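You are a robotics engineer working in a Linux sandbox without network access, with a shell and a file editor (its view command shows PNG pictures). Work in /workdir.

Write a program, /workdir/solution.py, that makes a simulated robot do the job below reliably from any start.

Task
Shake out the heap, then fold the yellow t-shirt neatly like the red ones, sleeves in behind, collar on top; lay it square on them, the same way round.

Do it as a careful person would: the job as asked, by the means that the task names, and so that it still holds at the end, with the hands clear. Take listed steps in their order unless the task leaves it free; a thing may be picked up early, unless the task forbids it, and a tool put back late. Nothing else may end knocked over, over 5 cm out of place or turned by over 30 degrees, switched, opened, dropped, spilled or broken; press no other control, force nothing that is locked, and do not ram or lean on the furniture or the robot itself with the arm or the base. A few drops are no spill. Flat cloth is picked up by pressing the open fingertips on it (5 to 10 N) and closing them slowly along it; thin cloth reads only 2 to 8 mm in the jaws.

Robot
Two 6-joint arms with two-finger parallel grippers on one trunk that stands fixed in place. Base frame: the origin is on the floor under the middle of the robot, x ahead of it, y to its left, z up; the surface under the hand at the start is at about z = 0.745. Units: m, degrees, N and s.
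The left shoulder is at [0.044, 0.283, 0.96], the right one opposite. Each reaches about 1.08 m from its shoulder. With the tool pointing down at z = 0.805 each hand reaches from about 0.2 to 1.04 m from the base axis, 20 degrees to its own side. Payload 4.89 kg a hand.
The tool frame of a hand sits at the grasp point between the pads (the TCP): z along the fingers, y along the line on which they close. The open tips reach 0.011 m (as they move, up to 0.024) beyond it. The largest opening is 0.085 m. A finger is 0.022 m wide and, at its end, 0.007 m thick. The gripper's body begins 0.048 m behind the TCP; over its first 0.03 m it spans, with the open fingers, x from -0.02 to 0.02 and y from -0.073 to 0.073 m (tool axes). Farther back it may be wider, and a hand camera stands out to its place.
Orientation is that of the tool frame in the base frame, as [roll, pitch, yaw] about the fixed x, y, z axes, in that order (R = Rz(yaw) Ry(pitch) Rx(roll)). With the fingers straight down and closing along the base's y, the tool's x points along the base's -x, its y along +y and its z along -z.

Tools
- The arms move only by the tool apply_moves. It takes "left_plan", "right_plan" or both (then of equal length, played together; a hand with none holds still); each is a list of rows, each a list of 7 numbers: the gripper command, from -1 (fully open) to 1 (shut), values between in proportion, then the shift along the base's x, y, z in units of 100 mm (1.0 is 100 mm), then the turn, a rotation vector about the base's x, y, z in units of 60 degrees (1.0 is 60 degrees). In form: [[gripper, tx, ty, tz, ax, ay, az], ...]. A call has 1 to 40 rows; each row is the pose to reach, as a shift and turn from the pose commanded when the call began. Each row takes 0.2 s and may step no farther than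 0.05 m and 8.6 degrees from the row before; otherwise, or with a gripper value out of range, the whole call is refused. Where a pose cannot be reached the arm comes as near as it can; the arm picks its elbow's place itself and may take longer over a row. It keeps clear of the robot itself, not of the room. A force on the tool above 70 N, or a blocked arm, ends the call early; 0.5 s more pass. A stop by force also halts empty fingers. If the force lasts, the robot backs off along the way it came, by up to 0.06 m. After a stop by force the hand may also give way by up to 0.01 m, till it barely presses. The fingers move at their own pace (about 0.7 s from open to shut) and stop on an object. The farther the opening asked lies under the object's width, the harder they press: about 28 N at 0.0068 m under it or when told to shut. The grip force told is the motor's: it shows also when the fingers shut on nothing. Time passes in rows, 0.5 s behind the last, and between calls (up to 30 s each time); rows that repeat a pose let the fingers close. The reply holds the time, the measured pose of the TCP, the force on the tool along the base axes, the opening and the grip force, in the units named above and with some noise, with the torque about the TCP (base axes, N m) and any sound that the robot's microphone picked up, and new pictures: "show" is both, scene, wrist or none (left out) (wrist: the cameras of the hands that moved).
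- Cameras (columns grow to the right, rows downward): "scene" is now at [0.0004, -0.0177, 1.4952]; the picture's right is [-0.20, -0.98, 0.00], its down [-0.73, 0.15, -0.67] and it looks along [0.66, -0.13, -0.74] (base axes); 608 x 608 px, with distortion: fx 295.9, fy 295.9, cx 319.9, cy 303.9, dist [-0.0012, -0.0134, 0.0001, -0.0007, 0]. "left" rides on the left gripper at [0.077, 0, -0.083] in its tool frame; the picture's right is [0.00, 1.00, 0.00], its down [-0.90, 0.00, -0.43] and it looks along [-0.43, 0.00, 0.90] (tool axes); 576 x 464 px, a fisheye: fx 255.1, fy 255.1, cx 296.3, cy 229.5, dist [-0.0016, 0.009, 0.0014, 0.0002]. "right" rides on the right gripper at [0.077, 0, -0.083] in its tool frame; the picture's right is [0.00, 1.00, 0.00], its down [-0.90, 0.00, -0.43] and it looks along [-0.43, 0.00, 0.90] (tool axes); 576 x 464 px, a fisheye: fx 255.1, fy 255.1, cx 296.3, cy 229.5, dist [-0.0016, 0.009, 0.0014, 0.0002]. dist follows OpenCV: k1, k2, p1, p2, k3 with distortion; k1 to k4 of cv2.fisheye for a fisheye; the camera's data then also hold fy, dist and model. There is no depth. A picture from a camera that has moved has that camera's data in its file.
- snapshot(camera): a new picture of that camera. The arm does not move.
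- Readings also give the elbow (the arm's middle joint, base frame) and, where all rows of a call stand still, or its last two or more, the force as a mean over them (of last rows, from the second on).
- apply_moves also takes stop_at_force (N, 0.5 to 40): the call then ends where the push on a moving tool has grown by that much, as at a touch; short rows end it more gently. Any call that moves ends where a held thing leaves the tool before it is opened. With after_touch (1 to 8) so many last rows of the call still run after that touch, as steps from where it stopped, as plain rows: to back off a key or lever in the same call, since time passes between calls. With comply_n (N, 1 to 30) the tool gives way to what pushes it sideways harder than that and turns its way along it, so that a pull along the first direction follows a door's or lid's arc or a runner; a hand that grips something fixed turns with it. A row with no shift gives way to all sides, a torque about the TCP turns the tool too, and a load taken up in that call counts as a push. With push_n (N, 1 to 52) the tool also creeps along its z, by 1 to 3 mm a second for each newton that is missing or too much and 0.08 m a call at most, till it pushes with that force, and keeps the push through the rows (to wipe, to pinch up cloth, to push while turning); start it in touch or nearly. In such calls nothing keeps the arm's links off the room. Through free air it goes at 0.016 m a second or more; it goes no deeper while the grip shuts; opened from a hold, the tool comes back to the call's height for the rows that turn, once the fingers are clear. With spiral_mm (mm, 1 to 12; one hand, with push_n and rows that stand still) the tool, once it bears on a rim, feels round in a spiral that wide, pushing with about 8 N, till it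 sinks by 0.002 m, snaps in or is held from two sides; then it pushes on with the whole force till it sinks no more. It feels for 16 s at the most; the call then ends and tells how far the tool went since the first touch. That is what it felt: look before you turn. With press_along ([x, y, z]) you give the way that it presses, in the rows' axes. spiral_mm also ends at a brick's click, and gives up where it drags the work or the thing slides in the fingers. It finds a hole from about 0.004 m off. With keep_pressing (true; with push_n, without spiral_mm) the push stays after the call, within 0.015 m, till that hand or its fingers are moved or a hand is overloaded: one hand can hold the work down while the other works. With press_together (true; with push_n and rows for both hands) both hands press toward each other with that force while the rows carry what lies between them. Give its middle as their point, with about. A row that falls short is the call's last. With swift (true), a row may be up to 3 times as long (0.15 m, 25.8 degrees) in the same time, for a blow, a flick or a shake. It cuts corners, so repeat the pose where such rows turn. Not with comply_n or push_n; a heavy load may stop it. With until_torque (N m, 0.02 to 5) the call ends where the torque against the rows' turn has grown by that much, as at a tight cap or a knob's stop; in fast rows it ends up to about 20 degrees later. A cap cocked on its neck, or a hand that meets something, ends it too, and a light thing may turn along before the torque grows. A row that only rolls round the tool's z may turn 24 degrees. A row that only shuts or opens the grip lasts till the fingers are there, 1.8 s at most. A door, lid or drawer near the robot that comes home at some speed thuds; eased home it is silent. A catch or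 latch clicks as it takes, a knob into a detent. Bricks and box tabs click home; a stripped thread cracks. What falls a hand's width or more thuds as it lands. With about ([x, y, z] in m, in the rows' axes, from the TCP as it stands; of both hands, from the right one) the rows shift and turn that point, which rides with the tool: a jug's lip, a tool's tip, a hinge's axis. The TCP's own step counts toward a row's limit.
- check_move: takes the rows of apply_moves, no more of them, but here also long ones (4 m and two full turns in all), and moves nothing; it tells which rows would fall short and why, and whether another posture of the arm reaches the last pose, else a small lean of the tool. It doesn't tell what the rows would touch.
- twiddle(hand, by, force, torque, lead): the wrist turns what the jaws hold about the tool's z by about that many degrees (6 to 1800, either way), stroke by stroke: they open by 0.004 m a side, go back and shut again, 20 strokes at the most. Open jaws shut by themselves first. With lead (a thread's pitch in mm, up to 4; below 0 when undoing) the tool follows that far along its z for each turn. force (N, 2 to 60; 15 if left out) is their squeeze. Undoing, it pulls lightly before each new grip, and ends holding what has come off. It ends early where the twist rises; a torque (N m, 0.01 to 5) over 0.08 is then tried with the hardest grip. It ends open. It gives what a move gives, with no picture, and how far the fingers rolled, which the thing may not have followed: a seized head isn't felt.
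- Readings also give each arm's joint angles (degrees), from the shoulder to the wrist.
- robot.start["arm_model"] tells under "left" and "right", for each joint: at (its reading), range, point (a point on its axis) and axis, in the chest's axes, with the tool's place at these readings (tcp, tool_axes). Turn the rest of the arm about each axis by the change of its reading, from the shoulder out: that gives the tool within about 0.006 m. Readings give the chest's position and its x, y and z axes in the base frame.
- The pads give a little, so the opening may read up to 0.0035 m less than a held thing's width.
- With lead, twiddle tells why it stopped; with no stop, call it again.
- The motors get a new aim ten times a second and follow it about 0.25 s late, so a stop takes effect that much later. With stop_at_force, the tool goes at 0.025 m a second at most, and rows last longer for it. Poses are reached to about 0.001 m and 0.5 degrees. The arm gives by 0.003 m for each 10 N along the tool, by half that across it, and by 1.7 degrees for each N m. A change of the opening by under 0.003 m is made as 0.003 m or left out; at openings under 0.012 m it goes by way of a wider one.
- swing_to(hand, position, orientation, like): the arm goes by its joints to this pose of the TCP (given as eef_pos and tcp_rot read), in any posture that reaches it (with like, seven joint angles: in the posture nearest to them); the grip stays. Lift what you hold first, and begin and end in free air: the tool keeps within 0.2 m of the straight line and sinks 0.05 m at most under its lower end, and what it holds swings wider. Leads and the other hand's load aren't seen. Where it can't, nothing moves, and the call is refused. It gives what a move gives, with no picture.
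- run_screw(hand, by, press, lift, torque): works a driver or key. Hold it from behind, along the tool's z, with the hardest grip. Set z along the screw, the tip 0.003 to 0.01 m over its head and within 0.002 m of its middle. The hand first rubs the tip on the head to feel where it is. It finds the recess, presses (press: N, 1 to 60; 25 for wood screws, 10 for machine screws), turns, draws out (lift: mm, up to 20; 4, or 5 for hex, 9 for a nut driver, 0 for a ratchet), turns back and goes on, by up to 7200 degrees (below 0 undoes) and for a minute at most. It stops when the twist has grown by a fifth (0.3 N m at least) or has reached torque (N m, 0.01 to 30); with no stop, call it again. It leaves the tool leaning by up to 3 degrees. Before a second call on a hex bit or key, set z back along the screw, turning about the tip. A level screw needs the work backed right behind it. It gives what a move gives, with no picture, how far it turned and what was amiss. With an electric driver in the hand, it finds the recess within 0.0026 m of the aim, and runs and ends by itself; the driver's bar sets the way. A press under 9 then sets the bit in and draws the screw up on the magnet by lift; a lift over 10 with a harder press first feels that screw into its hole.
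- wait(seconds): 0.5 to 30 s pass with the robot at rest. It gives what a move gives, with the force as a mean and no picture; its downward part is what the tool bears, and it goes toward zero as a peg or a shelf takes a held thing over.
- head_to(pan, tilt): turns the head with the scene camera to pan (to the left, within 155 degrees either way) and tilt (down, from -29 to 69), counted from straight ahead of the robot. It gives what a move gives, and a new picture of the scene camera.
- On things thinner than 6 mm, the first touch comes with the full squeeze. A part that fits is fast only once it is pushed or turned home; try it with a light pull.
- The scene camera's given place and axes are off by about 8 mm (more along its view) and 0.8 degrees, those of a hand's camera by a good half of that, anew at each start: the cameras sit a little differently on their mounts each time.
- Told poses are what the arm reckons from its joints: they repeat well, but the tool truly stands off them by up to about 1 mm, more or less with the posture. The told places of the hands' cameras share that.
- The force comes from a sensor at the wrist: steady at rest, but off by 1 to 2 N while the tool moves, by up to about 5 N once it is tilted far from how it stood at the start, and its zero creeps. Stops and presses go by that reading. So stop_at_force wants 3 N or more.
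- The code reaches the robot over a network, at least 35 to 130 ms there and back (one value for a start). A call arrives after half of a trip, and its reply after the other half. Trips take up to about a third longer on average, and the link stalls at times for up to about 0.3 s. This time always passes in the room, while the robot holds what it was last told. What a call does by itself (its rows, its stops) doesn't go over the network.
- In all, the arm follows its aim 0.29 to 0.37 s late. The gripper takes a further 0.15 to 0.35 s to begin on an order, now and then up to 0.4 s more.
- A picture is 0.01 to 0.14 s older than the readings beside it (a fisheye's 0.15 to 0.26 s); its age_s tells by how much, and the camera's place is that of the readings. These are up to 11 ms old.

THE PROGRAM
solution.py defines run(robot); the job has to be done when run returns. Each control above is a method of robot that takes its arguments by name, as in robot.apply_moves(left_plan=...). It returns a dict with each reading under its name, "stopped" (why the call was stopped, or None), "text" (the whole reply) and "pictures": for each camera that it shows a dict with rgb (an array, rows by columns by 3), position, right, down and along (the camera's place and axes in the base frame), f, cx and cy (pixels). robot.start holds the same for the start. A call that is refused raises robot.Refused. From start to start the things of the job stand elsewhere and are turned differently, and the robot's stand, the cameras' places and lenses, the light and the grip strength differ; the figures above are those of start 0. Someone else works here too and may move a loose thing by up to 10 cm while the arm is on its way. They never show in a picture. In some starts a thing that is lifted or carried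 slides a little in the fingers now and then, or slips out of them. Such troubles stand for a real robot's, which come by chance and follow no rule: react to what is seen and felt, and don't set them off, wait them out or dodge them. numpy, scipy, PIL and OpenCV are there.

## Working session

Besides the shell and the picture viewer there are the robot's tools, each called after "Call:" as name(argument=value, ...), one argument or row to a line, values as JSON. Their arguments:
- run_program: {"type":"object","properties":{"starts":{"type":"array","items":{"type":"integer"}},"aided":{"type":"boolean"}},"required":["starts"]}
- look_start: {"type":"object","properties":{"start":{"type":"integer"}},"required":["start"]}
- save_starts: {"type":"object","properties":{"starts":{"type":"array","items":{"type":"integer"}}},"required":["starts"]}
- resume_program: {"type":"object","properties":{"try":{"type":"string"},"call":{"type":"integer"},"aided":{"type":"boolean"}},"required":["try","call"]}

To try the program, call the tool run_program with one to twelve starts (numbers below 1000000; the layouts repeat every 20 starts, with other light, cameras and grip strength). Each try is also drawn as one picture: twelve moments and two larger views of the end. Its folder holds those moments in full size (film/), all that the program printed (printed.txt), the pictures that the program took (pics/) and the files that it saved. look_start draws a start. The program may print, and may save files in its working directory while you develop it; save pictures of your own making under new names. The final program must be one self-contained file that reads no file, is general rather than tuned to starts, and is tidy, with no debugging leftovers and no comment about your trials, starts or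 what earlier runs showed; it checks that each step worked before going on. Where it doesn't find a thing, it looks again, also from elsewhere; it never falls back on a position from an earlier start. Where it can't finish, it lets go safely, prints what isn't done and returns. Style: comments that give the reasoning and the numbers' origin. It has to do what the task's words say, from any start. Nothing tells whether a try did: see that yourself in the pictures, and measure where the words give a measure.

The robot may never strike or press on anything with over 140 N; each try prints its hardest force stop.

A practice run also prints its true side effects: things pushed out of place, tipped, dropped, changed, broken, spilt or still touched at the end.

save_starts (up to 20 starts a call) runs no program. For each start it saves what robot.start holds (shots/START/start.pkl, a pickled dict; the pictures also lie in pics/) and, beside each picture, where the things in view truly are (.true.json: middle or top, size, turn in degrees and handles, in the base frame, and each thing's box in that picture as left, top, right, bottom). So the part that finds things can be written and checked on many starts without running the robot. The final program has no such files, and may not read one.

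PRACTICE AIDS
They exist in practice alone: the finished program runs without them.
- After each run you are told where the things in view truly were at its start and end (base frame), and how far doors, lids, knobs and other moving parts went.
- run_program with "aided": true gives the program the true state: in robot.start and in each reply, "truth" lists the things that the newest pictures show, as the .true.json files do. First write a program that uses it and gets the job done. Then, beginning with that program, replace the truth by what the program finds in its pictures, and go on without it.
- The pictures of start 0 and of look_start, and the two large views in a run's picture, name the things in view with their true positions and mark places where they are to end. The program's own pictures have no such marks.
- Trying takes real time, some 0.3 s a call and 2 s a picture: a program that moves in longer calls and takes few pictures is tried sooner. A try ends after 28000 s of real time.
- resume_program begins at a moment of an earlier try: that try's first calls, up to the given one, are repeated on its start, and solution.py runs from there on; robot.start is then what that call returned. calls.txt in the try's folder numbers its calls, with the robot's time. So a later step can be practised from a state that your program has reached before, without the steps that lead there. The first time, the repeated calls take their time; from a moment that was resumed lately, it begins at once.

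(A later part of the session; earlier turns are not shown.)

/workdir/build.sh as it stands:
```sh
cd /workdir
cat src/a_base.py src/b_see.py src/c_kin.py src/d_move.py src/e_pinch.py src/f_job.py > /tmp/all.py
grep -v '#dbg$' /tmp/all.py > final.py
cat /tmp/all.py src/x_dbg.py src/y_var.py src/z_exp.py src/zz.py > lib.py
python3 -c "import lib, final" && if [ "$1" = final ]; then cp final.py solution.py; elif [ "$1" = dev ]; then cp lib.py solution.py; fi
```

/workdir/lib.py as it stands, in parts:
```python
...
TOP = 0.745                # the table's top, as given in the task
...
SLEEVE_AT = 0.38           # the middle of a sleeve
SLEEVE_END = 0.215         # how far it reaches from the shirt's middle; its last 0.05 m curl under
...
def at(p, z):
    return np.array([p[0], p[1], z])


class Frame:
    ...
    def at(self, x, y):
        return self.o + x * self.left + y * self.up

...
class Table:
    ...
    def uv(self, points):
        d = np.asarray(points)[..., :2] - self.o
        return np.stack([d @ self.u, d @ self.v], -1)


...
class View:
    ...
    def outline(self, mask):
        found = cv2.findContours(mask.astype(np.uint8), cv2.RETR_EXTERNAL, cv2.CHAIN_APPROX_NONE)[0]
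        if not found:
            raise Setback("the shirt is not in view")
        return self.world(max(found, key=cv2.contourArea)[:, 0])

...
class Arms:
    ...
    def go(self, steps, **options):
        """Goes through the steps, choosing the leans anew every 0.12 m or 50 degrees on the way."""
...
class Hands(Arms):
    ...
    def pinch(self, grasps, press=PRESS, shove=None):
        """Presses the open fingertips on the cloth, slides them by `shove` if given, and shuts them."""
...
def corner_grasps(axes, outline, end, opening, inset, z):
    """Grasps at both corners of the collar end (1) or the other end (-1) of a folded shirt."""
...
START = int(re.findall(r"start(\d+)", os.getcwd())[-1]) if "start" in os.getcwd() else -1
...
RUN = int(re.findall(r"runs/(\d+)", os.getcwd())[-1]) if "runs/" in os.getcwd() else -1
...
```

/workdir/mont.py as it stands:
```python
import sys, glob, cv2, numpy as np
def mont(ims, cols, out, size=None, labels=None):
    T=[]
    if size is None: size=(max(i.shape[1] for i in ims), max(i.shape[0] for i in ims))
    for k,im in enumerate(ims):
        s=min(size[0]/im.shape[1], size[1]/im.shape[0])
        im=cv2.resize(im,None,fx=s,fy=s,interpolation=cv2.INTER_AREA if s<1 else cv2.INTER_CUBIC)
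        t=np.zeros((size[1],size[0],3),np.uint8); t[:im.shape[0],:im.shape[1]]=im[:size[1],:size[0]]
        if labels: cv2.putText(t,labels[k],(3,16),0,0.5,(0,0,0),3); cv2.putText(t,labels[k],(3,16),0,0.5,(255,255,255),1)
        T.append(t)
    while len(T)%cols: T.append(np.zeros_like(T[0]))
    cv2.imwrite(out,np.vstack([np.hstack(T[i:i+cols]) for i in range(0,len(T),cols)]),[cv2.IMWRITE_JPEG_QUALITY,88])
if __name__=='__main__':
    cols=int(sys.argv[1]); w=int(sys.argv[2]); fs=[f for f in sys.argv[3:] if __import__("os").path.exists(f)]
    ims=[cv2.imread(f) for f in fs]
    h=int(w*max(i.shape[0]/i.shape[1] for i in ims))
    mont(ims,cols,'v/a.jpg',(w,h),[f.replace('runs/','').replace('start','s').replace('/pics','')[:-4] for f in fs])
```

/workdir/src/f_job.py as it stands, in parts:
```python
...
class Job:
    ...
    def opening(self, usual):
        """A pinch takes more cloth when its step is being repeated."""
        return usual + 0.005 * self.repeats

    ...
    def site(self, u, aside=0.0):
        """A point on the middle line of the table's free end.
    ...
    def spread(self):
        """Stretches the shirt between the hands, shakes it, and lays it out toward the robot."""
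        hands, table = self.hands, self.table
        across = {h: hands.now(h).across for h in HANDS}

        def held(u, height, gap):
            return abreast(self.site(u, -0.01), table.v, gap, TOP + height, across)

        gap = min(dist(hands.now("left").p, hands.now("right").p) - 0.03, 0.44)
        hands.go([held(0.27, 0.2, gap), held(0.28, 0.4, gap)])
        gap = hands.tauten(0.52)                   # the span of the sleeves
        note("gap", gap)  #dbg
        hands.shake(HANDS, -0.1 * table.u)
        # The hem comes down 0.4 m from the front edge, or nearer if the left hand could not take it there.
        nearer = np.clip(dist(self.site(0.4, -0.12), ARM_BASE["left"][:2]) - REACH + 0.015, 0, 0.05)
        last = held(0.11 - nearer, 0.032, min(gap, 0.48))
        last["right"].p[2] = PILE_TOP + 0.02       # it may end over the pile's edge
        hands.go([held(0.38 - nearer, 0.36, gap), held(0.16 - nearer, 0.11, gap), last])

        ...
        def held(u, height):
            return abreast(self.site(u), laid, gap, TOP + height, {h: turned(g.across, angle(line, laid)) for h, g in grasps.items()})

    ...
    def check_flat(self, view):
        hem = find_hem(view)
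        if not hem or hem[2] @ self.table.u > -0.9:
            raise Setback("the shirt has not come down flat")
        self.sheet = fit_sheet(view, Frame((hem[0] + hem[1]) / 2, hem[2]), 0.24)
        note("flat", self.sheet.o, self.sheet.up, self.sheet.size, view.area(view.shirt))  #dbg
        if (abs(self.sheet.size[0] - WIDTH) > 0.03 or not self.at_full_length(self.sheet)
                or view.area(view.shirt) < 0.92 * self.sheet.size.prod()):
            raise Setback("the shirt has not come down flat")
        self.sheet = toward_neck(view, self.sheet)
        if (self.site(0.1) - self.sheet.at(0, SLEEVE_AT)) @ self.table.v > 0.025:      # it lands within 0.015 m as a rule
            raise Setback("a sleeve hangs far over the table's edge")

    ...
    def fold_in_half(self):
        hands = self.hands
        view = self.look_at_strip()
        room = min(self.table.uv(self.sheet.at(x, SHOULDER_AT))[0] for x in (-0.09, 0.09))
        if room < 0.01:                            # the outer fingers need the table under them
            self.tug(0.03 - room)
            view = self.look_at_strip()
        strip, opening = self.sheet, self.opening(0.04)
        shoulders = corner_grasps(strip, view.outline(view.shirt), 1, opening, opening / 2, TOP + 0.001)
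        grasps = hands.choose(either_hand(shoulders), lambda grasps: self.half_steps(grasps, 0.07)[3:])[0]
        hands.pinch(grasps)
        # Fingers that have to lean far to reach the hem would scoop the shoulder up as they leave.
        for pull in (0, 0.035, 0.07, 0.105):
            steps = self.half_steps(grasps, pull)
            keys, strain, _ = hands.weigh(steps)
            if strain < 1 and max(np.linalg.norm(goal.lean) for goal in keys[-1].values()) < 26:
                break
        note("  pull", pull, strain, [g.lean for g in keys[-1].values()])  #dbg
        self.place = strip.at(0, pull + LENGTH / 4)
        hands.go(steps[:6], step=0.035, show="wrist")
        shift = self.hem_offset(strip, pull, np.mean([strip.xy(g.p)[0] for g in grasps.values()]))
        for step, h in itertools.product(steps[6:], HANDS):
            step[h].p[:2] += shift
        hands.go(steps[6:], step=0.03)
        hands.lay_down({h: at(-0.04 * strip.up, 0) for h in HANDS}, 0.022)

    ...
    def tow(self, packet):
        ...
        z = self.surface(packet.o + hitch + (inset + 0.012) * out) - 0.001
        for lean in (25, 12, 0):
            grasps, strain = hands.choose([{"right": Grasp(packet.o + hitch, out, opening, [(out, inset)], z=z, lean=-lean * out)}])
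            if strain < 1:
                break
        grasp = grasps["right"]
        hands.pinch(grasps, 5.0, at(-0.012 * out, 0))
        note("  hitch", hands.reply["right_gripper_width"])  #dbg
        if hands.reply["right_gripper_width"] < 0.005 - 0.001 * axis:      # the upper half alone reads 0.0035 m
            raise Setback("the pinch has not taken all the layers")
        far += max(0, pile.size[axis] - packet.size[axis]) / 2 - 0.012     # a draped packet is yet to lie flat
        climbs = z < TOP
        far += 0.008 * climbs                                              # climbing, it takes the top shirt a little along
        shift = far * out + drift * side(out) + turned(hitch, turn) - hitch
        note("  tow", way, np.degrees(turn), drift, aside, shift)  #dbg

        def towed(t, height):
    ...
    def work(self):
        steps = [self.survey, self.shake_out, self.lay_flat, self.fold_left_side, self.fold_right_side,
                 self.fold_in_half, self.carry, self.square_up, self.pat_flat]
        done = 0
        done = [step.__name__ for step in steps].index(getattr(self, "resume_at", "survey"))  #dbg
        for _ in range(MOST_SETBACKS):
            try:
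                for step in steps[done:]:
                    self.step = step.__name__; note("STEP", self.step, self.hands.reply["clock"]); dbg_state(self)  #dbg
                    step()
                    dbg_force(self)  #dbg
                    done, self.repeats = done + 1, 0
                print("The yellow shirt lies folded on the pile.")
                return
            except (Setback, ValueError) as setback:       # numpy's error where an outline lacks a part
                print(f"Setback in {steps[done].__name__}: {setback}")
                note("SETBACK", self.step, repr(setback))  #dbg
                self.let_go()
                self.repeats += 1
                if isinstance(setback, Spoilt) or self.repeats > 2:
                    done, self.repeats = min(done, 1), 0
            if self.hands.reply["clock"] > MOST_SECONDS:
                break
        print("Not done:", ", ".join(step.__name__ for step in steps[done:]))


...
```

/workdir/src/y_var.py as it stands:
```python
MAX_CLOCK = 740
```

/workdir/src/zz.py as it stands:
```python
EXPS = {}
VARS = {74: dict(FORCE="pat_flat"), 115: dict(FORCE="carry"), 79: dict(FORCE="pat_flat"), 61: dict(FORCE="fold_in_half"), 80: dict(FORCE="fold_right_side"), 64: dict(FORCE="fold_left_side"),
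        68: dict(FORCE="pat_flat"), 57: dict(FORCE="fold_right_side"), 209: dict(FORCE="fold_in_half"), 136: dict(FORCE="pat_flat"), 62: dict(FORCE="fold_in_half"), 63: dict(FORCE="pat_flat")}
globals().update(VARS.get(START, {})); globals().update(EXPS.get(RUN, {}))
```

```bash
cd /workdir; mkdir -p old/src8; cp src/* old/src8/; cat ed.py; python3 - <<'EOF'
from ed import *
import re
p='src/f_job.py'; s=open(p).read()
def rep(a,b):
    global s
    assert s.count(a)==1,a
    s=s.replace(a,b)
rep("""        if (self.site(0.1) - self.sheet.at(0, SLEEVE_AT)) @ self.table.v > 0.025:      # it lands within 0.015 m as a rule
""","""        if self.table.uv(self.sheet.at(-SLEEVE_END, SLEEVE_AT))[1] < -0.05 and not self.repeats:
""")
rep("""hands.reply["right_gripper_width"] < 0.005 - 0.001 * axis:      #""","""hands.reply["right_gripper_width"] < 0.0045 - 0.0005 * axis:    #""")
rep("self.repeats > 2","self.repeats > 3")
rep("""        hands.go([held(0.27, 0.2, gap), held(0.28, 0.4, gap)])""","""        hands.go([held(0.27, 0.2, gap), held(0.28, 0.44, gap)])""")
rep("""        hands.go([held(0.38 - nearer, 0.36, gap),""","""        hands.go([held(0.4 - nearer, 0.42, gap), held(0.38 - nearer, 0.36, gap),""")
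rep("""        strip, opening = self.sheet, self.opening(0.04)
        shoulders = corner_grasps(strip, view.outline(view.shirt), 1, opening, opening / 2, TOP + 0.001)
""","""        strip, opening = self.sheet, self.opening(SH_OPEN)
        shoulders = corner_grasps(strip, view.outline(view.shirt), 1, opening, opening / 2 + SH_DEEP, TOP + 0.001)
        for g in shoulders: g.lean = -SH_TILT * strip.up
""")
rep("""[3:])[0]
        hands.pinch(grasps)""","""[3:])[0]
        hands.pinch(grasps, SH_PRESS)""")
open(p,'w').write(s)
open('src/y_var.py','w').write("MAX_CLOCK = 740\nSH_OPEN, SH_DEEP, SH_TILT, SH_PRESS = 0.04, 0, 0, 6.0\nEXPS = {}\n")
open('src/zz.py','w').write("""V = [dict(SH_TILT=3), dict(SH_DEEP=0.005), dict(SH_TILT=6), dict()]
EXPS = {35 + i: dict(V[i % 4], MAX_CLOCK=(161.1, 152.5)[i // 4] + 24) for i in range(8)}
VARS = {}
globals().update(VARS.get(START, {})); globals().update(EXPS.get(RUN, {}))
""")
EOF
sh build.sh dev; grep -nE " (161\.1|160\.|159\.)" runs/034_start79/calls.txt | head; grep -nE " (152\.5|151\.)" runs/034_start61/calls.txt | head -5; ls runs/034_start79/state* runs/034_start61/state* | grep half; ls -d runs/*_start79 runs/*_start61
```

```text
def sub(p,a,b):
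    p='src/'+p; s=open(p).read(); assert s.count(a)==1,(p,s.count(a),a); open(p,'w').write(s.replace(a,b))
def between(p,a,b,new):
    p='src/'+p; s=open(p).read(); i=s.index(a); j=s.index(b,i); open(p,'w').write(s[:i]+new+s[j:])
57:57 161.1 s apply_moves
56:56 152.5 s apply_moves
runs/034_start61/state_00152.5_fold_in_half.pkl
runs/034_start61/state_00175.1_fold_in_half.pkl
runs/034_start61/state_00385.7_fold_in_half.pkl
runs/034_start61/state_00406.4_fold_in_half.pkl
runs/034_start79/state_00161.1_fold_in_half.pkl
runs/034_start79/state_00180.2_fold_in_half.pkl
runs/034_start61
runs/034_start79
```

Call:
resume_program(
  try="034_start79",
  call=57,
  aided=true,
)

```text
start 79: the program ran to its end; ended at 186 s after 11 calls; force stops 0; side effects: none; picture: runs/035_start79/film.png
truly, at the start (base frame, m): yellow t-shirt middle [0.741, 0.004, 0.777], its own corners (two of the hem, then the upper outer ends) [[0.726, 0.063, 0.746], [0.768, 0.008, 0.746], [0.721, -0.101, 0.749], [0.703, -0.02, 0.746]], the middle of its top edge [0.706, -0.008, 0.804], 18% lying open; switch base leaflet middle [1.079, 0.362, 1.213], turned -90.0 degrees
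truly, at the end (base frame, m): yellow t-shirt middle [0.8, -0.113, 0.759], its own corners (two of the hem, then the upper outer ends) [[0.918, -0.079, 0.758], [0.918, -0.139, 0.761], [0.781, -0.156, 0.764], [0.751, -0.044, 0.768]], the middle of its top edge [0.897, -0.113, 0.772], 26% lying open; green shorts middle [1.101, -0.036, 0.776], its own corners (two of the hem, then the upper outer ends) [[1.138, -0.067, 0.746], [1.175, 0.03, 0.747], [0.984, 0.03, 0.747], [1.059, -0.089, 0.747]], the middle of its top edge [1.0, -0.122, 0.746], 22% lying open; folded red t-shirt middle [0.704, -0.472, 0.755], turned -80.0 degrees; folded red t-shirt middle [0.693, -0.485, 0.776], turned -77.0 degrees
truly, parts that move: white mailer left wall top turns from 90 (shut) to 0 (open) degrees: 0 at the start, 0 to 0 on the way, 0 at the end; white mailer left inner wall turns from 90 (shut) to 0 (open) degrees: 0 at the start, 0 to 0 on the way, 0 at the end
cut short
```

Call:
resume_program(
  try="034_start79",
  call=57,
  aided=true,
)

```text
start 79: the program ran to its end; ended at 188 s after 10 calls; force stops 0; side effects: none; picture: runs/036_start79/film.png
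truly, at the start (base frame, m): yellow t-shirt middle [0.741, 0.004, 0.777], its own corners (two of the hem, then the upper outer ends) [[0.726, 0.063, 0.746], [0.768, 0.008, 0.746], [0.721, -0.101, 0.749], [0.703, -0.02, 0.746]], the middle of its top edge [0.706, -0.008, 0.804], 18% lying open; switch base leaflet middle [1.079, 0.362, 1.213], turned -90.0 degrees
truly, at the end (base frame, m): yellow t-shirt middle [0.805, -0.114, 0.759], its own corners (two of the hem, then the upper outer ends) [[0.919, -0.077, 0.758], [0.917, -0.139, 0.76], [0.81, -0.198, 0.757], [0.777, -0.031, 0.761]], the middle of its top edge [0.915, -0.11, 0.755], 26% lying open
cut short
```

Call:
resume_program(
  try="034_start79",
  call=57,
  aided=true,
)

```text
start 79: the program ran to its end; ended at 186 s after 10 calls; force stops 0; side effects: child tee is still touched; picture: runs/037_start79/film.png
truly, at the start (base frame, m): yellow t-shirt middle [0.741, 0.004, 0.777], its own corners (two of the hem, then the upper outer ends) [[0.726, 0.063, 0.746], [0.768, 0.008, 0.746], [0.721, -0.101, 0.749], [0.703, -0.02, 0.746]], the middle of its top edge [0.706, -0.008, 0.804], 18% lying open; switch base leaflet middle [1.079, 0.362, 1.213], turned -90.0 degrees
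truly, at the end (base frame, m): yellow t-shirt middle [0.799, -0.116, 0.758], its own corners (two of the hem, then the upper outer ends) [[0.919, -0.078, 0.758], [0.919, -0.144, 0.763], [0.796, -0.196, 0.755], [0.755, -0.049, 0.766]], the middle of its top edge [0.862, -0.113, 0.769], 26% lying open; green shorts middle [1.101, -0.036, 0.776], its own corners (two of the hem, then the upper outer ends) [[1.138, -0.067, 0.746], [1.175, 0.03, 0.747], [0.984, 0.03, 0.747], [1.059, -0.089, 0.747]], the middle of its top edge [1.0, -0.122, 0.746], 22% lying open; folded red t-shirt middle [0.704, -0.472, 0.755], turned -80.0 degrees; folded red t-shirt middle [0.693, -0.485, 0.776], turned -77.0 degrees
cut short
```

Call:
resume_program(
  try="034_start79",
  call=57,
  aided=true,
)

```text
start 79: the program ran to its end; ended at 190 s after 10 calls; force stops 0; side effects: none; picture: runs/038_start79/film.png
truly, at the start (base frame, m): yellow t-shirt middle [0.741, 0.004, 0.777], its own corners (two of the hem, then the upper outer ends) [[0.726, 0.063, 0.746], [0.768, 0.008, 0.746], [0.721, -0.101, 0.749], [0.703, -0.02, 0.746]], the middle of its top edge [0.706, -0.008, 0.804], 18% lying open; switch base leaflet middle [1.079, 0.362, 1.213], turned -90.0 degrees
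truly, at the end (base frame, m): yellow t-shirt middle [0.796, -0.114, 0.76], its own corners (two of the hem, then the upper outer ends) [[0.918, -0.077, 0.757], [0.919, -0.143, 0.761], [0.772, -0.162, 0.754], [0.747, -0.039, 0.763]], the middle of its top edge [0.903, -0.117, 0.757], 26% lying open
cut short
```

```bash
cd /workdir; for r in 035 036 037 038; do echo == $r; grep -E "RESUME|SETBACK|packet|aim|  hem" runs/${r}_start79/log.txt | cut -c1-170;  grep -E "^   mv" runs/${r}_start79/log.txt | sed -n 3,6p | cut -c1-200; done
```

```text
== 035
RESUME /workdir/runs/034_start79/state_00161.1_fold_in_half.pkl {'SH_TILT': 3, 'MAX_CLOCK': 185.1}
  aim [-0.006, -0.004]
  aim [-0.0, 0.002]
  hem [(np.float64(-0.011), True), (np.float64(-0.012), True), (np.float64(-0.01), True)] 0.001 True 0.001
  hem [(np.float64(-0.005), True), (np.float64(-0.004), True), (np.float64(-0.005), True)] 0.003 True 0.001
   mv3 t=168.0 r=601 1 ('l', [0.4726, -0.0531, 0.8012], [3, 0], [0.2, 0.4, 1.2], 0.04) ('r', [0.4835, -0.1834, 0.801], [3, 5], [-0.6, 0.4, 0.2], 0.0396)   RED [0.693, -0.485]
   mv4 t=169.8 r=609 2 ('l', [0.4728, -0.0532, 0.7712], [3, 0], [-0.6, -0.4, 2.7], 0.04) ('r', [0.4847, -0.1837, 0.7722], [3, 5], [0.2, 0.0, 2.2], 0.04)   RED [0.693, -0.485]
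   mv5 t=170.7 r=614 1 ('l', [0.4728, -0.0533, 0.7708], [3, 0], [-0.9, 0.4, 4.6], 0.04) ('r', [0.4846, -0.1836, 0.7708], [3, 5], [-0.5, 0.7, 4.2], 0.04)   RED [0.693, -0.485]
   mv6 t=171.6 r=618 1 ('l', [0.4727, -0.0531, 0.7708], [3, 0], [-1.3, 0.8, 7.4], 0.04) ('r', [0.4846, -0.1835, 0.7706], [3, 5], [-0.7, 0.3, 5.4], 0.04)   RED [0.693, -0.485]
== 036
RESUME /workdir/runs/034_start79/state_00161.1_fold_in_half.pkl {'SH_DEEP': 0.005, 'MAX_CLOCK': 185.1}
  aim [-0.003, -0.003]
  aim [-0.0, 0.002]
  hem [(np.float64(-0.014), True), (np.float64(-0.016), True), (np.float64(-0.014), True)] 0.001 True 0.0
  hem [(np.float64(-0.008), True), (np.float64(-0.008), True), (np.float64(-0.008), True)] 0.004 True 0.0
   mv3 t=167.5 r=16 2 ('l', [0.4794, -0.0516, 0.7993], [0, 0], [-0.6, -0.5, 0.2], 0.04) ('r', [0.49, -0.1835, 0.8006], [0, 5], [0.2, 0.0, 0.8], 0.0396)   RED [0.693, -0.485]
   mv4 t=169.3 r=22 2 ('l', [0.4801, -0.052, 0.7716], [0, 0], [-0.9, 0.9, 6.3], 0.04) ('r', [0.4907, -0.1837, 0.7715], [0, 5], [-1.0, 0.7, 5.9], 0.04)   RED [0.693, -0.485]
   mv5 t=175.0 r=61 1 ('l', [0.4803, -0.0525, 0.7733], [0, 0], [-0.9, -0.6, 9.4], 0.004) ('r', [0.4913, -0.1839, 0.7732], [0, 5], [1.1, 1.4, 8.2], 0.0036)   RED [0.693, -0.485]
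   mv6 t=178.8 r=87 14 ('l', [0.8226, -0.0472, 0.8783], [6, -6], [-0.6, 0.2, 0.4], 0.0032) ('r', [0.8274, -0.1797, 0.8756], [0, 0], [-0.2, 1.0, 0.3], 0.0036)   RED [0.693, -0.485]
== 037
RESUME /workdir/runs/034_start79/state_00161.1_fold_in_half.pkl {'SH_TILT': 6, 'MAX_CLOCK': 185.1}
  aim [-0.004, -0.004]
  aim [-0.001, 0.002]
  hem [(np.float64(-0.009), True), (np.float64(-0.01), True), (np.float64(-0.009), True)] 0.0 True 0.001
  hem [(np.float64(-0.004), True), (np.float64(-0.003), True), (np.float64(-0.004), True)] 0.003 True 0.001
   mv3 t=168.0 r=17 1 ('l', [0.471, -0.053, 0.8019], [6, 0], [-0.7, 0.1, 1.1], 0.04) ('r', [0.4815, -0.1834, 0.8025], [6, 5], [-0.5, 0.6, 0.5], 0.0396)   RED [0.693, -0.485]
   mv4 t=169.9 r=24 2 ('l', [0.4711, -0.0534, 0.7726], [6, 0], [0.1, 0.1, 1.2], 0.04) ('r', [0.4822, -0.1838, 0.7727], [6, 5], [-0.1, 0.2, 1.4], 0.0396)   RED [0.693, -0.485]
   mv5 t=170.8 r=30 1 ('l', [0.4714, -0.0534, 0.7719], [6, 0], [-0.6, 0.6, 4.8], 0.04) ('r', [0.4822, -0.1835, 0.7715], [6, 5], [0.2, 0.9, 2.1], 0.0396)   RED [0.693, -0.485]
   mv6 t=171.6 r=35 1 ('l', [0.4714, -0.0534, 0.7718], [6, 0], [-1.2, 1.3, 6.7], 0.04) ('r', [0.482, -0.1835, 0.7708], [6, 5], [-0.6, 0.6, 7.4], 0.04)   RED [0.693, -0.485]
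== 038
RESUME /workdir/runs/034_start79/state_00161.1_fold_in_half.pkl {'MAX_CLOCK': 185.1}
  aim [-0.001, -0.004]
  aim [-0.002, 0.001]
  hem [(np.float64(-0.011), True), (np.float64(-0.013), True), (np.float64(-0.011), True)] 0.004 True 0.001
  hem [(np.float64(-0.005), True), (np.float64(-0.004), True), (np.float64(-0.005), True)] 0.002 True 0.001
   mv3 t=167.2 r=14 2 ('l', [0.4727, -0.0529, 0.7995], [0, 0], [-1.1, 0.1, 0.3], 0.04) ('r', [0.483, -0.1848, 0.7998], [0, 5], [-1.0, 0.7, 0.5], 0.0396)   RED [0.693, -0.485]
   mv4 t=169.1 r=21 2 ('l', [0.4731, -0.0533, 0.7716], [0, 0], [-0.8, 0.8, 7.5], 0.04) ('r', [0.484, -0.1848, 0.7715], [0, 5], [-1.1, 0.4, 4.4], 0.0396)   RED [0.693, -0.485]
   mv5 t=174.7 r=57 1 ('l', [0.4737, -0.0535, 0.7734], [0, 0], [0.5, 1.1, 9.2], 0.0043) ('r', [0.485, -0.1849, 0.7736], [0, 5], [0.7, -0.1, 8.0], 0.0043)   RED [0.693, -0.485]
   mv6 t=179.3 r=85 14 ('l', [0.8207, -0.0491, 0.88], [6, -6], [-1.7, -0.4, 0.3], 0.0016) ('r', [0.8251, -0.1809, 0.877], [0, 0], [-0.6, 0.3, 0.3], 0.004)   RED [0.693, -0.485]
```

```bash
cd /workdir; for r in 035 036 037 038; do echo == $r; grep -E "^   mv" runs/${r}_start79/log.txt | sed -n 5,11p | sed -E 's/RED.*//' | cut -c1-170; ls runs/${r}_start79/*.png | xargs -n1 basename | tr '\n' ' '; done; python3 - <<'EOF'
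import cv2,glob
from mont import mont
ims=[];L=[]
for r in (35,36,37,38):
    fs=sorted(glob.glob(f'runs/0{r}_start79/film/*'))
    for f in fs[-4:]:
        ims.append(cv2.imread(f)); L.append(f[5:])
print(fs, ims[-1].shape)
mont(ims,4,'v/a.jpg',(480,360),L)
EOF
```

```text
== 035
   mv5 t=170.7 r=614 1 ('l', [0.4728, -0.0533, 0.7708], [3, 0], [-0.9, 0.4, 4.6], 0.04) ('r', [0.4846, -0.1836, 0.7708], [3, 5], [-0.5, 0.7, 4.2], 0.04)   
   mv6 t=171.6 r=618 1 ('l', [0.4727, -0.0531, 0.7708], [3, 0], [-1.3, 0.8, 7.4], 0.04) ('r', [0.4846, -0.1835, 0.7706], [3, 5], [-0.7, 0.3, 5.4], 0.04)   
   mv7 t=177.2 r=651 1 ('l', [0.4735, -0.0534, 0.7728], [3, 0], [1.1, 0.5, 10.0], 0.0048) ('r', [0.4855, -0.1838, 0.7728], [3, 5], [1.1, 1.9, 9.7], 0.006)   
   mv8 t=181.0 r=673 14 ('l', [0.8216, -0.0486, 0.8801], [6, -6], [-0.5, -0.9, 0.5], 0.0024) ('r', [0.8267, -0.1802, 0.8778], [0, 0], [-0.6, 1.2, 0.6], 0.0043)   
   mv9 t=182.8 r=687 5 ('l', [0.8683, -0.0464, 0.7892], [11, -11], [-0.9, 0.0, 1.2], 0.0024) ('r', [0.8744, -0.18, 0.7905], [0, 0], [-0.7, 0.4, 3.1], 0.0043)   
   mv10 t=184.3 r=699 1 ('l', [0.8688, -0.0463, 0.7921], [11, -11], [-0.3, -0.1, 0.1], 0.0223) ('r', [0.8739, -0.1798, 0.7891], [0, 0], [0.7, -0.5, 2.0], 0.0223)   
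   mv11 t=185.7 r=708 3 ('l', [0.9299, -0.0452, 0.8063], [22, -12], [-0.3, 0.4, 1.1], 0.0223) ('r', [0.9371, -0.1822, 0.8035], [6, 6], [-0.5, 1.2, 0.7], 0.0223)   
d01_fold_in_half.png d02_aim.png d03_aim.png d04_hem.png d05_hem.png film.png == 036
   mv5 t=175.0 r=61 1 ('l', [0.4803, -0.0525, 0.7733], [0, 0], [-0.9, -0.6, 9.4], 0.004) ('r', [0.4913, -0.1839, 0.7732], [0, 5], [1.1, 1.4, 8.2], 0.0036)   
   mv6 t=178.8 r=87 14 ('l', [0.8226, -0.0472, 0.8783], [6, -6], [-0.6, 0.2, 0.4], 0.0032) ('r', [0.8274, -0.1797, 0.8756], [0, 0], [-0.2, 1.0, 0.3], 0.0036)   
   mv7 t=180.6 r=99 4 ('l', [0.8653, -0.0465, 0.7872], [11, -11], [-1.0, -0.3, 1.6], 0.0032) ('r', [0.8706, -0.1815, 0.7889], [0, 0], [0.3, 0.3, 1.7], 0.0036)   
   mv8 t=182.1 r=111 1 ('l', [0.8652, -0.0467, 0.7926], [11, -11], [0.0, -0.6, 1.0], 0.0223) ('r', [0.8705, -0.1814, 0.7884], [0, 0], [0.3, 0.2, 1.4], 0.0216)   
   mv9 t=183.4 r=120 3 ('l', [0.926, -0.0452, 0.8055], [22, -12], [-0.9, -0.2, 0.2], 0.0223) ('r', [0.9333, -0.184, 0.8032], [6, 6], [-1.0, -0.1, 0.5], 0.0216)   
   mv10 t=188.0 r=127 19 ('l', [0.6007, 0.2379, 1.0931], [0, 0], [-0.9, -0.3, -0.2], 0.0852) ('r', [0.8059, -0.1297, 1.143], [8, 0], [-0.4, 0.5, 0.8], 0.0848)  
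d01_fold_in_half.png d02_aim.png d03_aim.png d04_hem.png d05_hem.png film.png == 037
   mv5 t=170.8 r=30 1 ('l', [0.4714, -0.0534, 0.7719], [6, 0], [-0.6, 0.6, 4.8], 0.04) ('r', [0.4822, -0.1835, 0.7715], [6, 5], [0.2, 0.9, 2.1], 0.0396)   
   mv6 t=171.6 r=35 1 ('l', [0.4714, -0.0534, 0.7718], [6, 0], [-1.2, 1.3, 6.7], 0.04) ('r', [0.482, -0.1835, 0.7708], [6, 5], [-0.6, 0.6, 7.4], 0.04)   
   mv7 t=177.3 r=75 1 ('l', [0.4728, -0.0535, 0.7732], [6, 0], [1.1, 1.6, 8.7], 0.004) ('r', [0.483, -0.1838, 0.7725], [6, 5], [0.8, 1.4, 10.7], 0.0065)   
   mv8 t=181.0 r=104 14 ('l', [0.8213, -0.0485, 0.8807], [6, -6], [-0.2, -0.9, 0.8], 0.0029) ('r', [0.8261, -0.1795, 0.8785], [0, 0], [-0.5, 1.4, 0.8], 0.0043)   
   mv9 t=183.7 r=125 5 ('l', [0.8695, -0.0467, 0.7871], [11, -11], [-1.0, -0.3, 2.0], 0.0029) ('r', [0.8752, -0.1807, 0.7899], [0, 0], [0.1, 0.3, 3.0], 0.0043)   
   mv10 t=185.9 r=145 1 ('l', [0.8694, -0.0466, 0.7922], [11, -11], [-0.7, -0.1, 0.7], 0.0221) ('r', [0.8752, -0.1806, 0.7888], [0, 0], [0.2, 0.5, 1.3], 0.0216)   
d01_fold_in_half.png d02_aim.png d03_aim.png d04_hem.png d05_hem.png film.png == 038
   mv5 t=174.7 r=57 1 ('l', [0.4737, -0.0535, 0.7734], [0, 0], [0.5, 1.1, 9.2], 0.0043) ('r', [0.485, -0.1849, 0.7736], [0, 5], [0.7, -0.1, 8.0], 0.0043)   
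   mv6 t=179.3 r=85 14 ('l', [0.8207, -0.0491, 0.88], [6, -6], [-1.7, -0.4, 0.3], 0.0016) ('r', [0.8251, -0.1809, 0.877], [0, 0], [-0.6, 0.3, 0.3], 0.004)   
   mv7 t=181.2 r=98 5 ('l', [0.8663, -0.0449, 0.7879], [11, -11], [0.0, -0.7, 1.4], 0.0016) ('r', [0.8722, -0.179, 0.7897], [0, 0], [-0.7, 1.0, 4.1], 0.004)   
   mv8 t=183.5 r=113 1 ('l', [0.8672, -0.0441, 0.7927], [11, -11], [-1.1, -0.5, 0.9], 0.0216) ('r', [0.8724, -0.1788, 0.7881], [0, 0], [0.3, -0.1, 0.5], 0.0221)   
   mv9 t=185.0 r=120 3 ('l', [0.9275, -0.0428, 0.8059], [22, -12], [-1.4, 0.1, 0.7], 0.0216) ('r', [0.935, -0.1815, 0.8032], [6, 6], [-0.8, 0.6, -0.2], 0.0221)   
   mv10 t=189.6 r=126 19 ('l', [0.6008, 0.2381, 1.093], [0, 0], [-0.9, -0.3, -0.6], 0.0852) ('r', [0.805, -0.1291, 1.1427], [8, 0], [0.2, 0.3, 0.5], 0.0852)  
d01_fold_in_half.png d02_aim.png d03_aim.png d04_hem.png d05_hem.png film.png ['runs/038_start79/film/00_157s.png', 'runs/038_start79/film/01_157s.png', 'runs/038_start79/film/02_166s.png', 'runs/038_start79/film/03_166s.png', 'runs/038_start79/film/04_166s.png', 'runs/038_start79/film/05_179s.png', 'runs/038_start79/film/06_179s.png', 'runs/038_start79/film/07_190s.png', 'runs/038_start79/film/08_190s.png', 'runs/038_start79/film/09_190s.png', 'runs/038_start79/film/10_190s.png', 'runs/038_start79/film/11_190s.png'] (400, 640, 3)
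```

View /workdir/v/a.jpg

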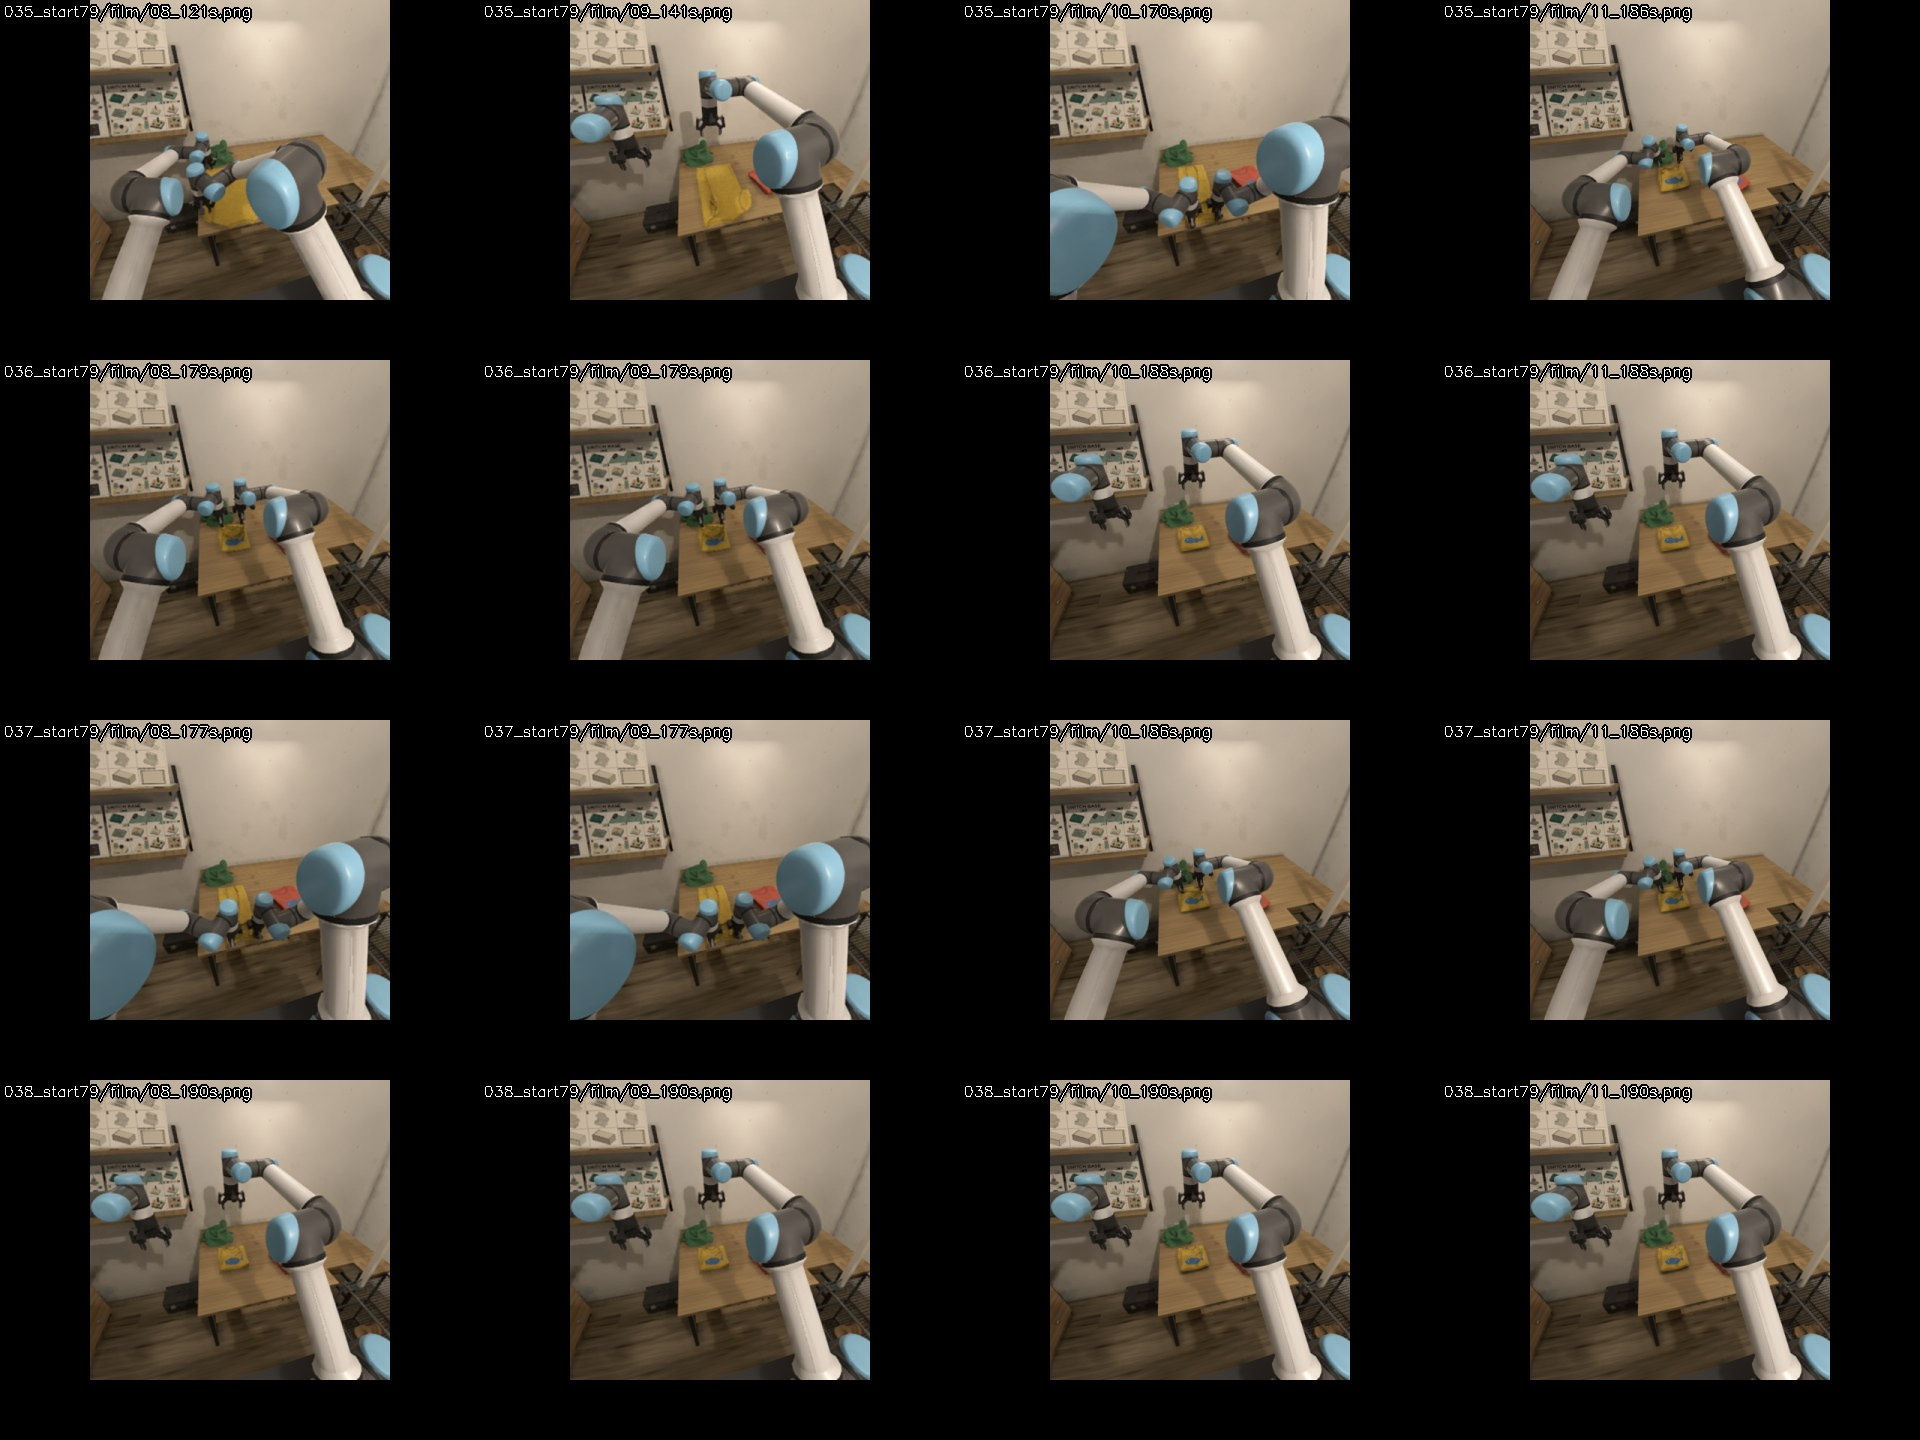

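```bash
cd /workdir; cat > src/zz.py <<'EOF'
V = [dict(SH_TILT=3, SH_DEEP=0.004), dict(SH_DEEP=0.008), dict(SH_DEEP=0.005), dict(SH_TILT=3, SH_DEEP=0.004), dict(SH_DEEP=0.008)]
EXPS = {39 + i: dict(V[i], MAX_CLOCK=(161.1 if i < 2 else 152.5) + 33) for i in range(5)}
VARS = {}
globals().update(VARS.get(START, {})); globals().update(EXPS.get(RUN, {}))
EOF
sh build.sh dev
```

```text
(no output)
```

Call:
resume_program(
  try="034_start79",
  call=57,
)

```text
start 79: the program ran to its end; ended at 196 s after 12 calls; force stops 0; side effects: none; picture: runs/039_start79/film.png
truly, at the start (base frame, m): yellow t-shirt middle [0.741, 0.004, 0.777], its own corners (two of the hem, then the upper outer ends) [[0.726, 0.063, 0.746], [0.768, 0.008, 0.746], [0.721, -0.101, 0.749], [0.703, -0.02, 0.746]], the middle of its top edge [0.706, -0.008, 0.804], 18% lying open; switch base leaflet middle [1.079, 0.362, 1.213], turned -90.0 degrees
truly, at the end (base frame, m): yellow t-shirt middle [0.8, -0.114, 0.759], its own corners (two of the hem, then the upper outer ends) [[0.916, -0.078, 0.757], [0.915, -0.138, 0.761], [0.788, -0.203, 0.765], [0.759, -0.042, 0.768]], the middle of its top edge [0.898, -0.12, 0.76], 26% lying open; folded red t-shirt middle [0.693, -0.485, 0.776], turned -77.0 degrees; folded red t-shirt middle [0.704, -0.472, 0.755], turned -80.0 degrees
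cut short
```

Call:
resume_program(
  try="034_start79",
  call=57,
)

```text
start 79: the program ran to its end; ended at 196 s after 14 calls; force stops 0; side effects: child tee is still touched; picture: runs/040_start79/film.png
truly, at the start (base frame, m): yellow t-shirt middle [0.741, 0.004, 0.777], its own corners (two of the hem, then the upper outer ends) [[0.726, 0.063, 0.746], [0.768, 0.008, 0.746], [0.721, -0.101, 0.749], [0.703, -0.02, 0.746]], the middle of its top edge [0.706, -0.008, 0.804], 18% lying open; switch base leaflet middle [1.079, 0.362, 1.213], turned -90.0 degrees
truly, at the end (base frame, m): yellow t-shirt middle [0.809, -0.112, 0.757], its own corners (two of the hem, then the upper outer ends) [[0.916, -0.076, 0.758], [0.917, -0.135, 0.76], [0.811, -0.199, 0.756], [0.788, -0.032, 0.756]], the middle of its top edge [0.919, -0.112, 0.752], 25% lying open; folded red t-shirt middle [0.704, -0.472, 0.755], turned -80.0 degrees; folded red t-shirt middle [0.693, -0.485, 0.776], turned -77.0 degrees; green shorts middle [1.101, -0.036, 0.776], its own corners (two of the hem, then the upper outer ends) [[1.138, -0.067, 0.746], [1.175, 0.03, 0.747], [0.984, 0.03, 0.747], [1.059, -0.089, 0.747]], the middle of its top edge [1.0, -0.122, 0.746], 22% lying open
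cut short
```

Call:
resume_program(
  try="034_start61",
  call=56,
  aided=true,
)

```text
start 61: the program ran to its end; ended at 187 s after 14 calls; force stops 0; side effects: none; picture: runs/041_start61/film.png
truly, at the start (base frame, m): yellow t-shirt middle [0.79, 0.119, 0.777], its own corners (two of the hem, then the upper outer ends) [[0.768, 0.175, 0.746], [0.817, 0.126, 0.746], [0.784, 0.012, 0.749], [0.756, 0.09, 0.746]], the middle of its top edge [0.758, 0.103, 0.804], 18% lying open; switch base leaflet middle [1.079, 0.462, 1.213], turned -90.0 degrees; folded red t-shirt middle [0.675, -0.451, 0.776], turned -103.0 degrees
truly, at the end (base frame, m): yellow t-shirt middle [0.827, 0.005, 0.76], its own corners (two of the hem, then the upper outer ends) [[0.929, 0.054, 0.758], [0.935, -0.002, 0.754], [0.846, -0.031, 0.762], [0.751, 0.078, 0.76]], the middle of its top edge [0.936, 0.005, 0.752], 25% lying open
truly, parts that move: white mailer left wall top turns from 90 (shut) to 0 (open) degrees: 0 at the start, 0 to 0 on the way, 0 at the end; white mailer left inner wall turns from 90 (shut) to 0 (open) degrees: 0 at the start, 0 to 0 on the way, 0 at the end
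Setback in carry: the shirt is not folded neatly
cut short
```

Call:
resume_program(
  try="034_start61",
  call=56,
  aided=true,
)

```text
start 61: the program ran to its end; ended at 187 s after 14 calls; force stops 0; side effects: none; picture: runs/042_start61/film.png
truly, at the start (base frame, m): yellow t-shirt middle [0.79, 0.119, 0.777], its own corners (two of the hem, then the upper outer ends) [[0.768, 0.175, 0.746], [0.817, 0.126, 0.746], [0.784, 0.012, 0.749], [0.756, 0.09, 0.746]], the middle of its top edge [0.758, 0.103, 0.804], 18% lying open; switch base leaflet middle [1.079, 0.462, 1.213], turned -90.0 degrees; folded red t-shirt middle [0.675, -0.451, 0.776], turned -103.0 degrees
truly, at the end (base frame, m): yellow t-shirt middle [0.811, 0.008, 0.759], its own corners (two of the hem, then the upper outer ends) [[0.923, 0.047, 0.761], [0.925, -0.004, 0.752], [0.807, -0.03, 0.763], [0.75, 0.082, 0.76]], the middle of its top edge [0.92, 0.012, 0.752], 25% lying open; folded red t-shirt middle [0.685, -0.453, 0.755], turned -105.0 degrees; folded red t-shirt middle [0.675, -0.451, 0.776], turned -103.0 degrees; green shorts middle [1.101, 0.064, 0.776], its own corners (two of the hem, then the upper outer ends) [[1.138, 0.033, 0.746], [1.175, 0.13, 0.747], [0.984, 0.13, 0.747], [1.059, 0.011, 0.747]], the middle of its top edge [1.0, -0.022, 0.746], 22% lying open
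cut short
```

Call:
resume_program(
  try="034_start61",
  call=56,
  aided=true,
)

```text
start 61: the program ran to its end; ended at 187 s after 13 calls; force stops 0; side effects: none; picture: runs/043_start61/film.png
truly, at the start (base frame, m): yellow t-shirt middle [0.79, 0.119, 0.777], its own corners (two of the hem, then the upper outer ends) [[0.768, 0.175, 0.746], [0.817, 0.126, 0.746], [0.784, 0.012, 0.749], [0.756, 0.09, 0.746]], the middle of its top edge [0.758, 0.103, 0.804], 18% lying open; switch base leaflet middle [1.079, 0.462, 1.213], turned -90.0 degrees; folded red t-shirt middle [0.675, -0.451, 0.776], turned -103.0 degrees
truly, at the end (base frame, m): yellow t-shirt middle [0.812, 0.01, 0.759], its own corners (two of the hem, then the upper outer ends) [[0.926, 0.048, 0.763], [0.924, -0.002, 0.753], [0.815, -0.015, 0.761], [0.765, 0.089, 0.76]], the middle of its top edge [0.896, 0.013, 0.78], 25% lying open; folded red t-shirt middle [0.675, -0.451, 0.776], turned -103.0 degrees; folded red t-shirt middle [0.685, -0.453, 0.755], turned -105.0 degrees
cut short
```

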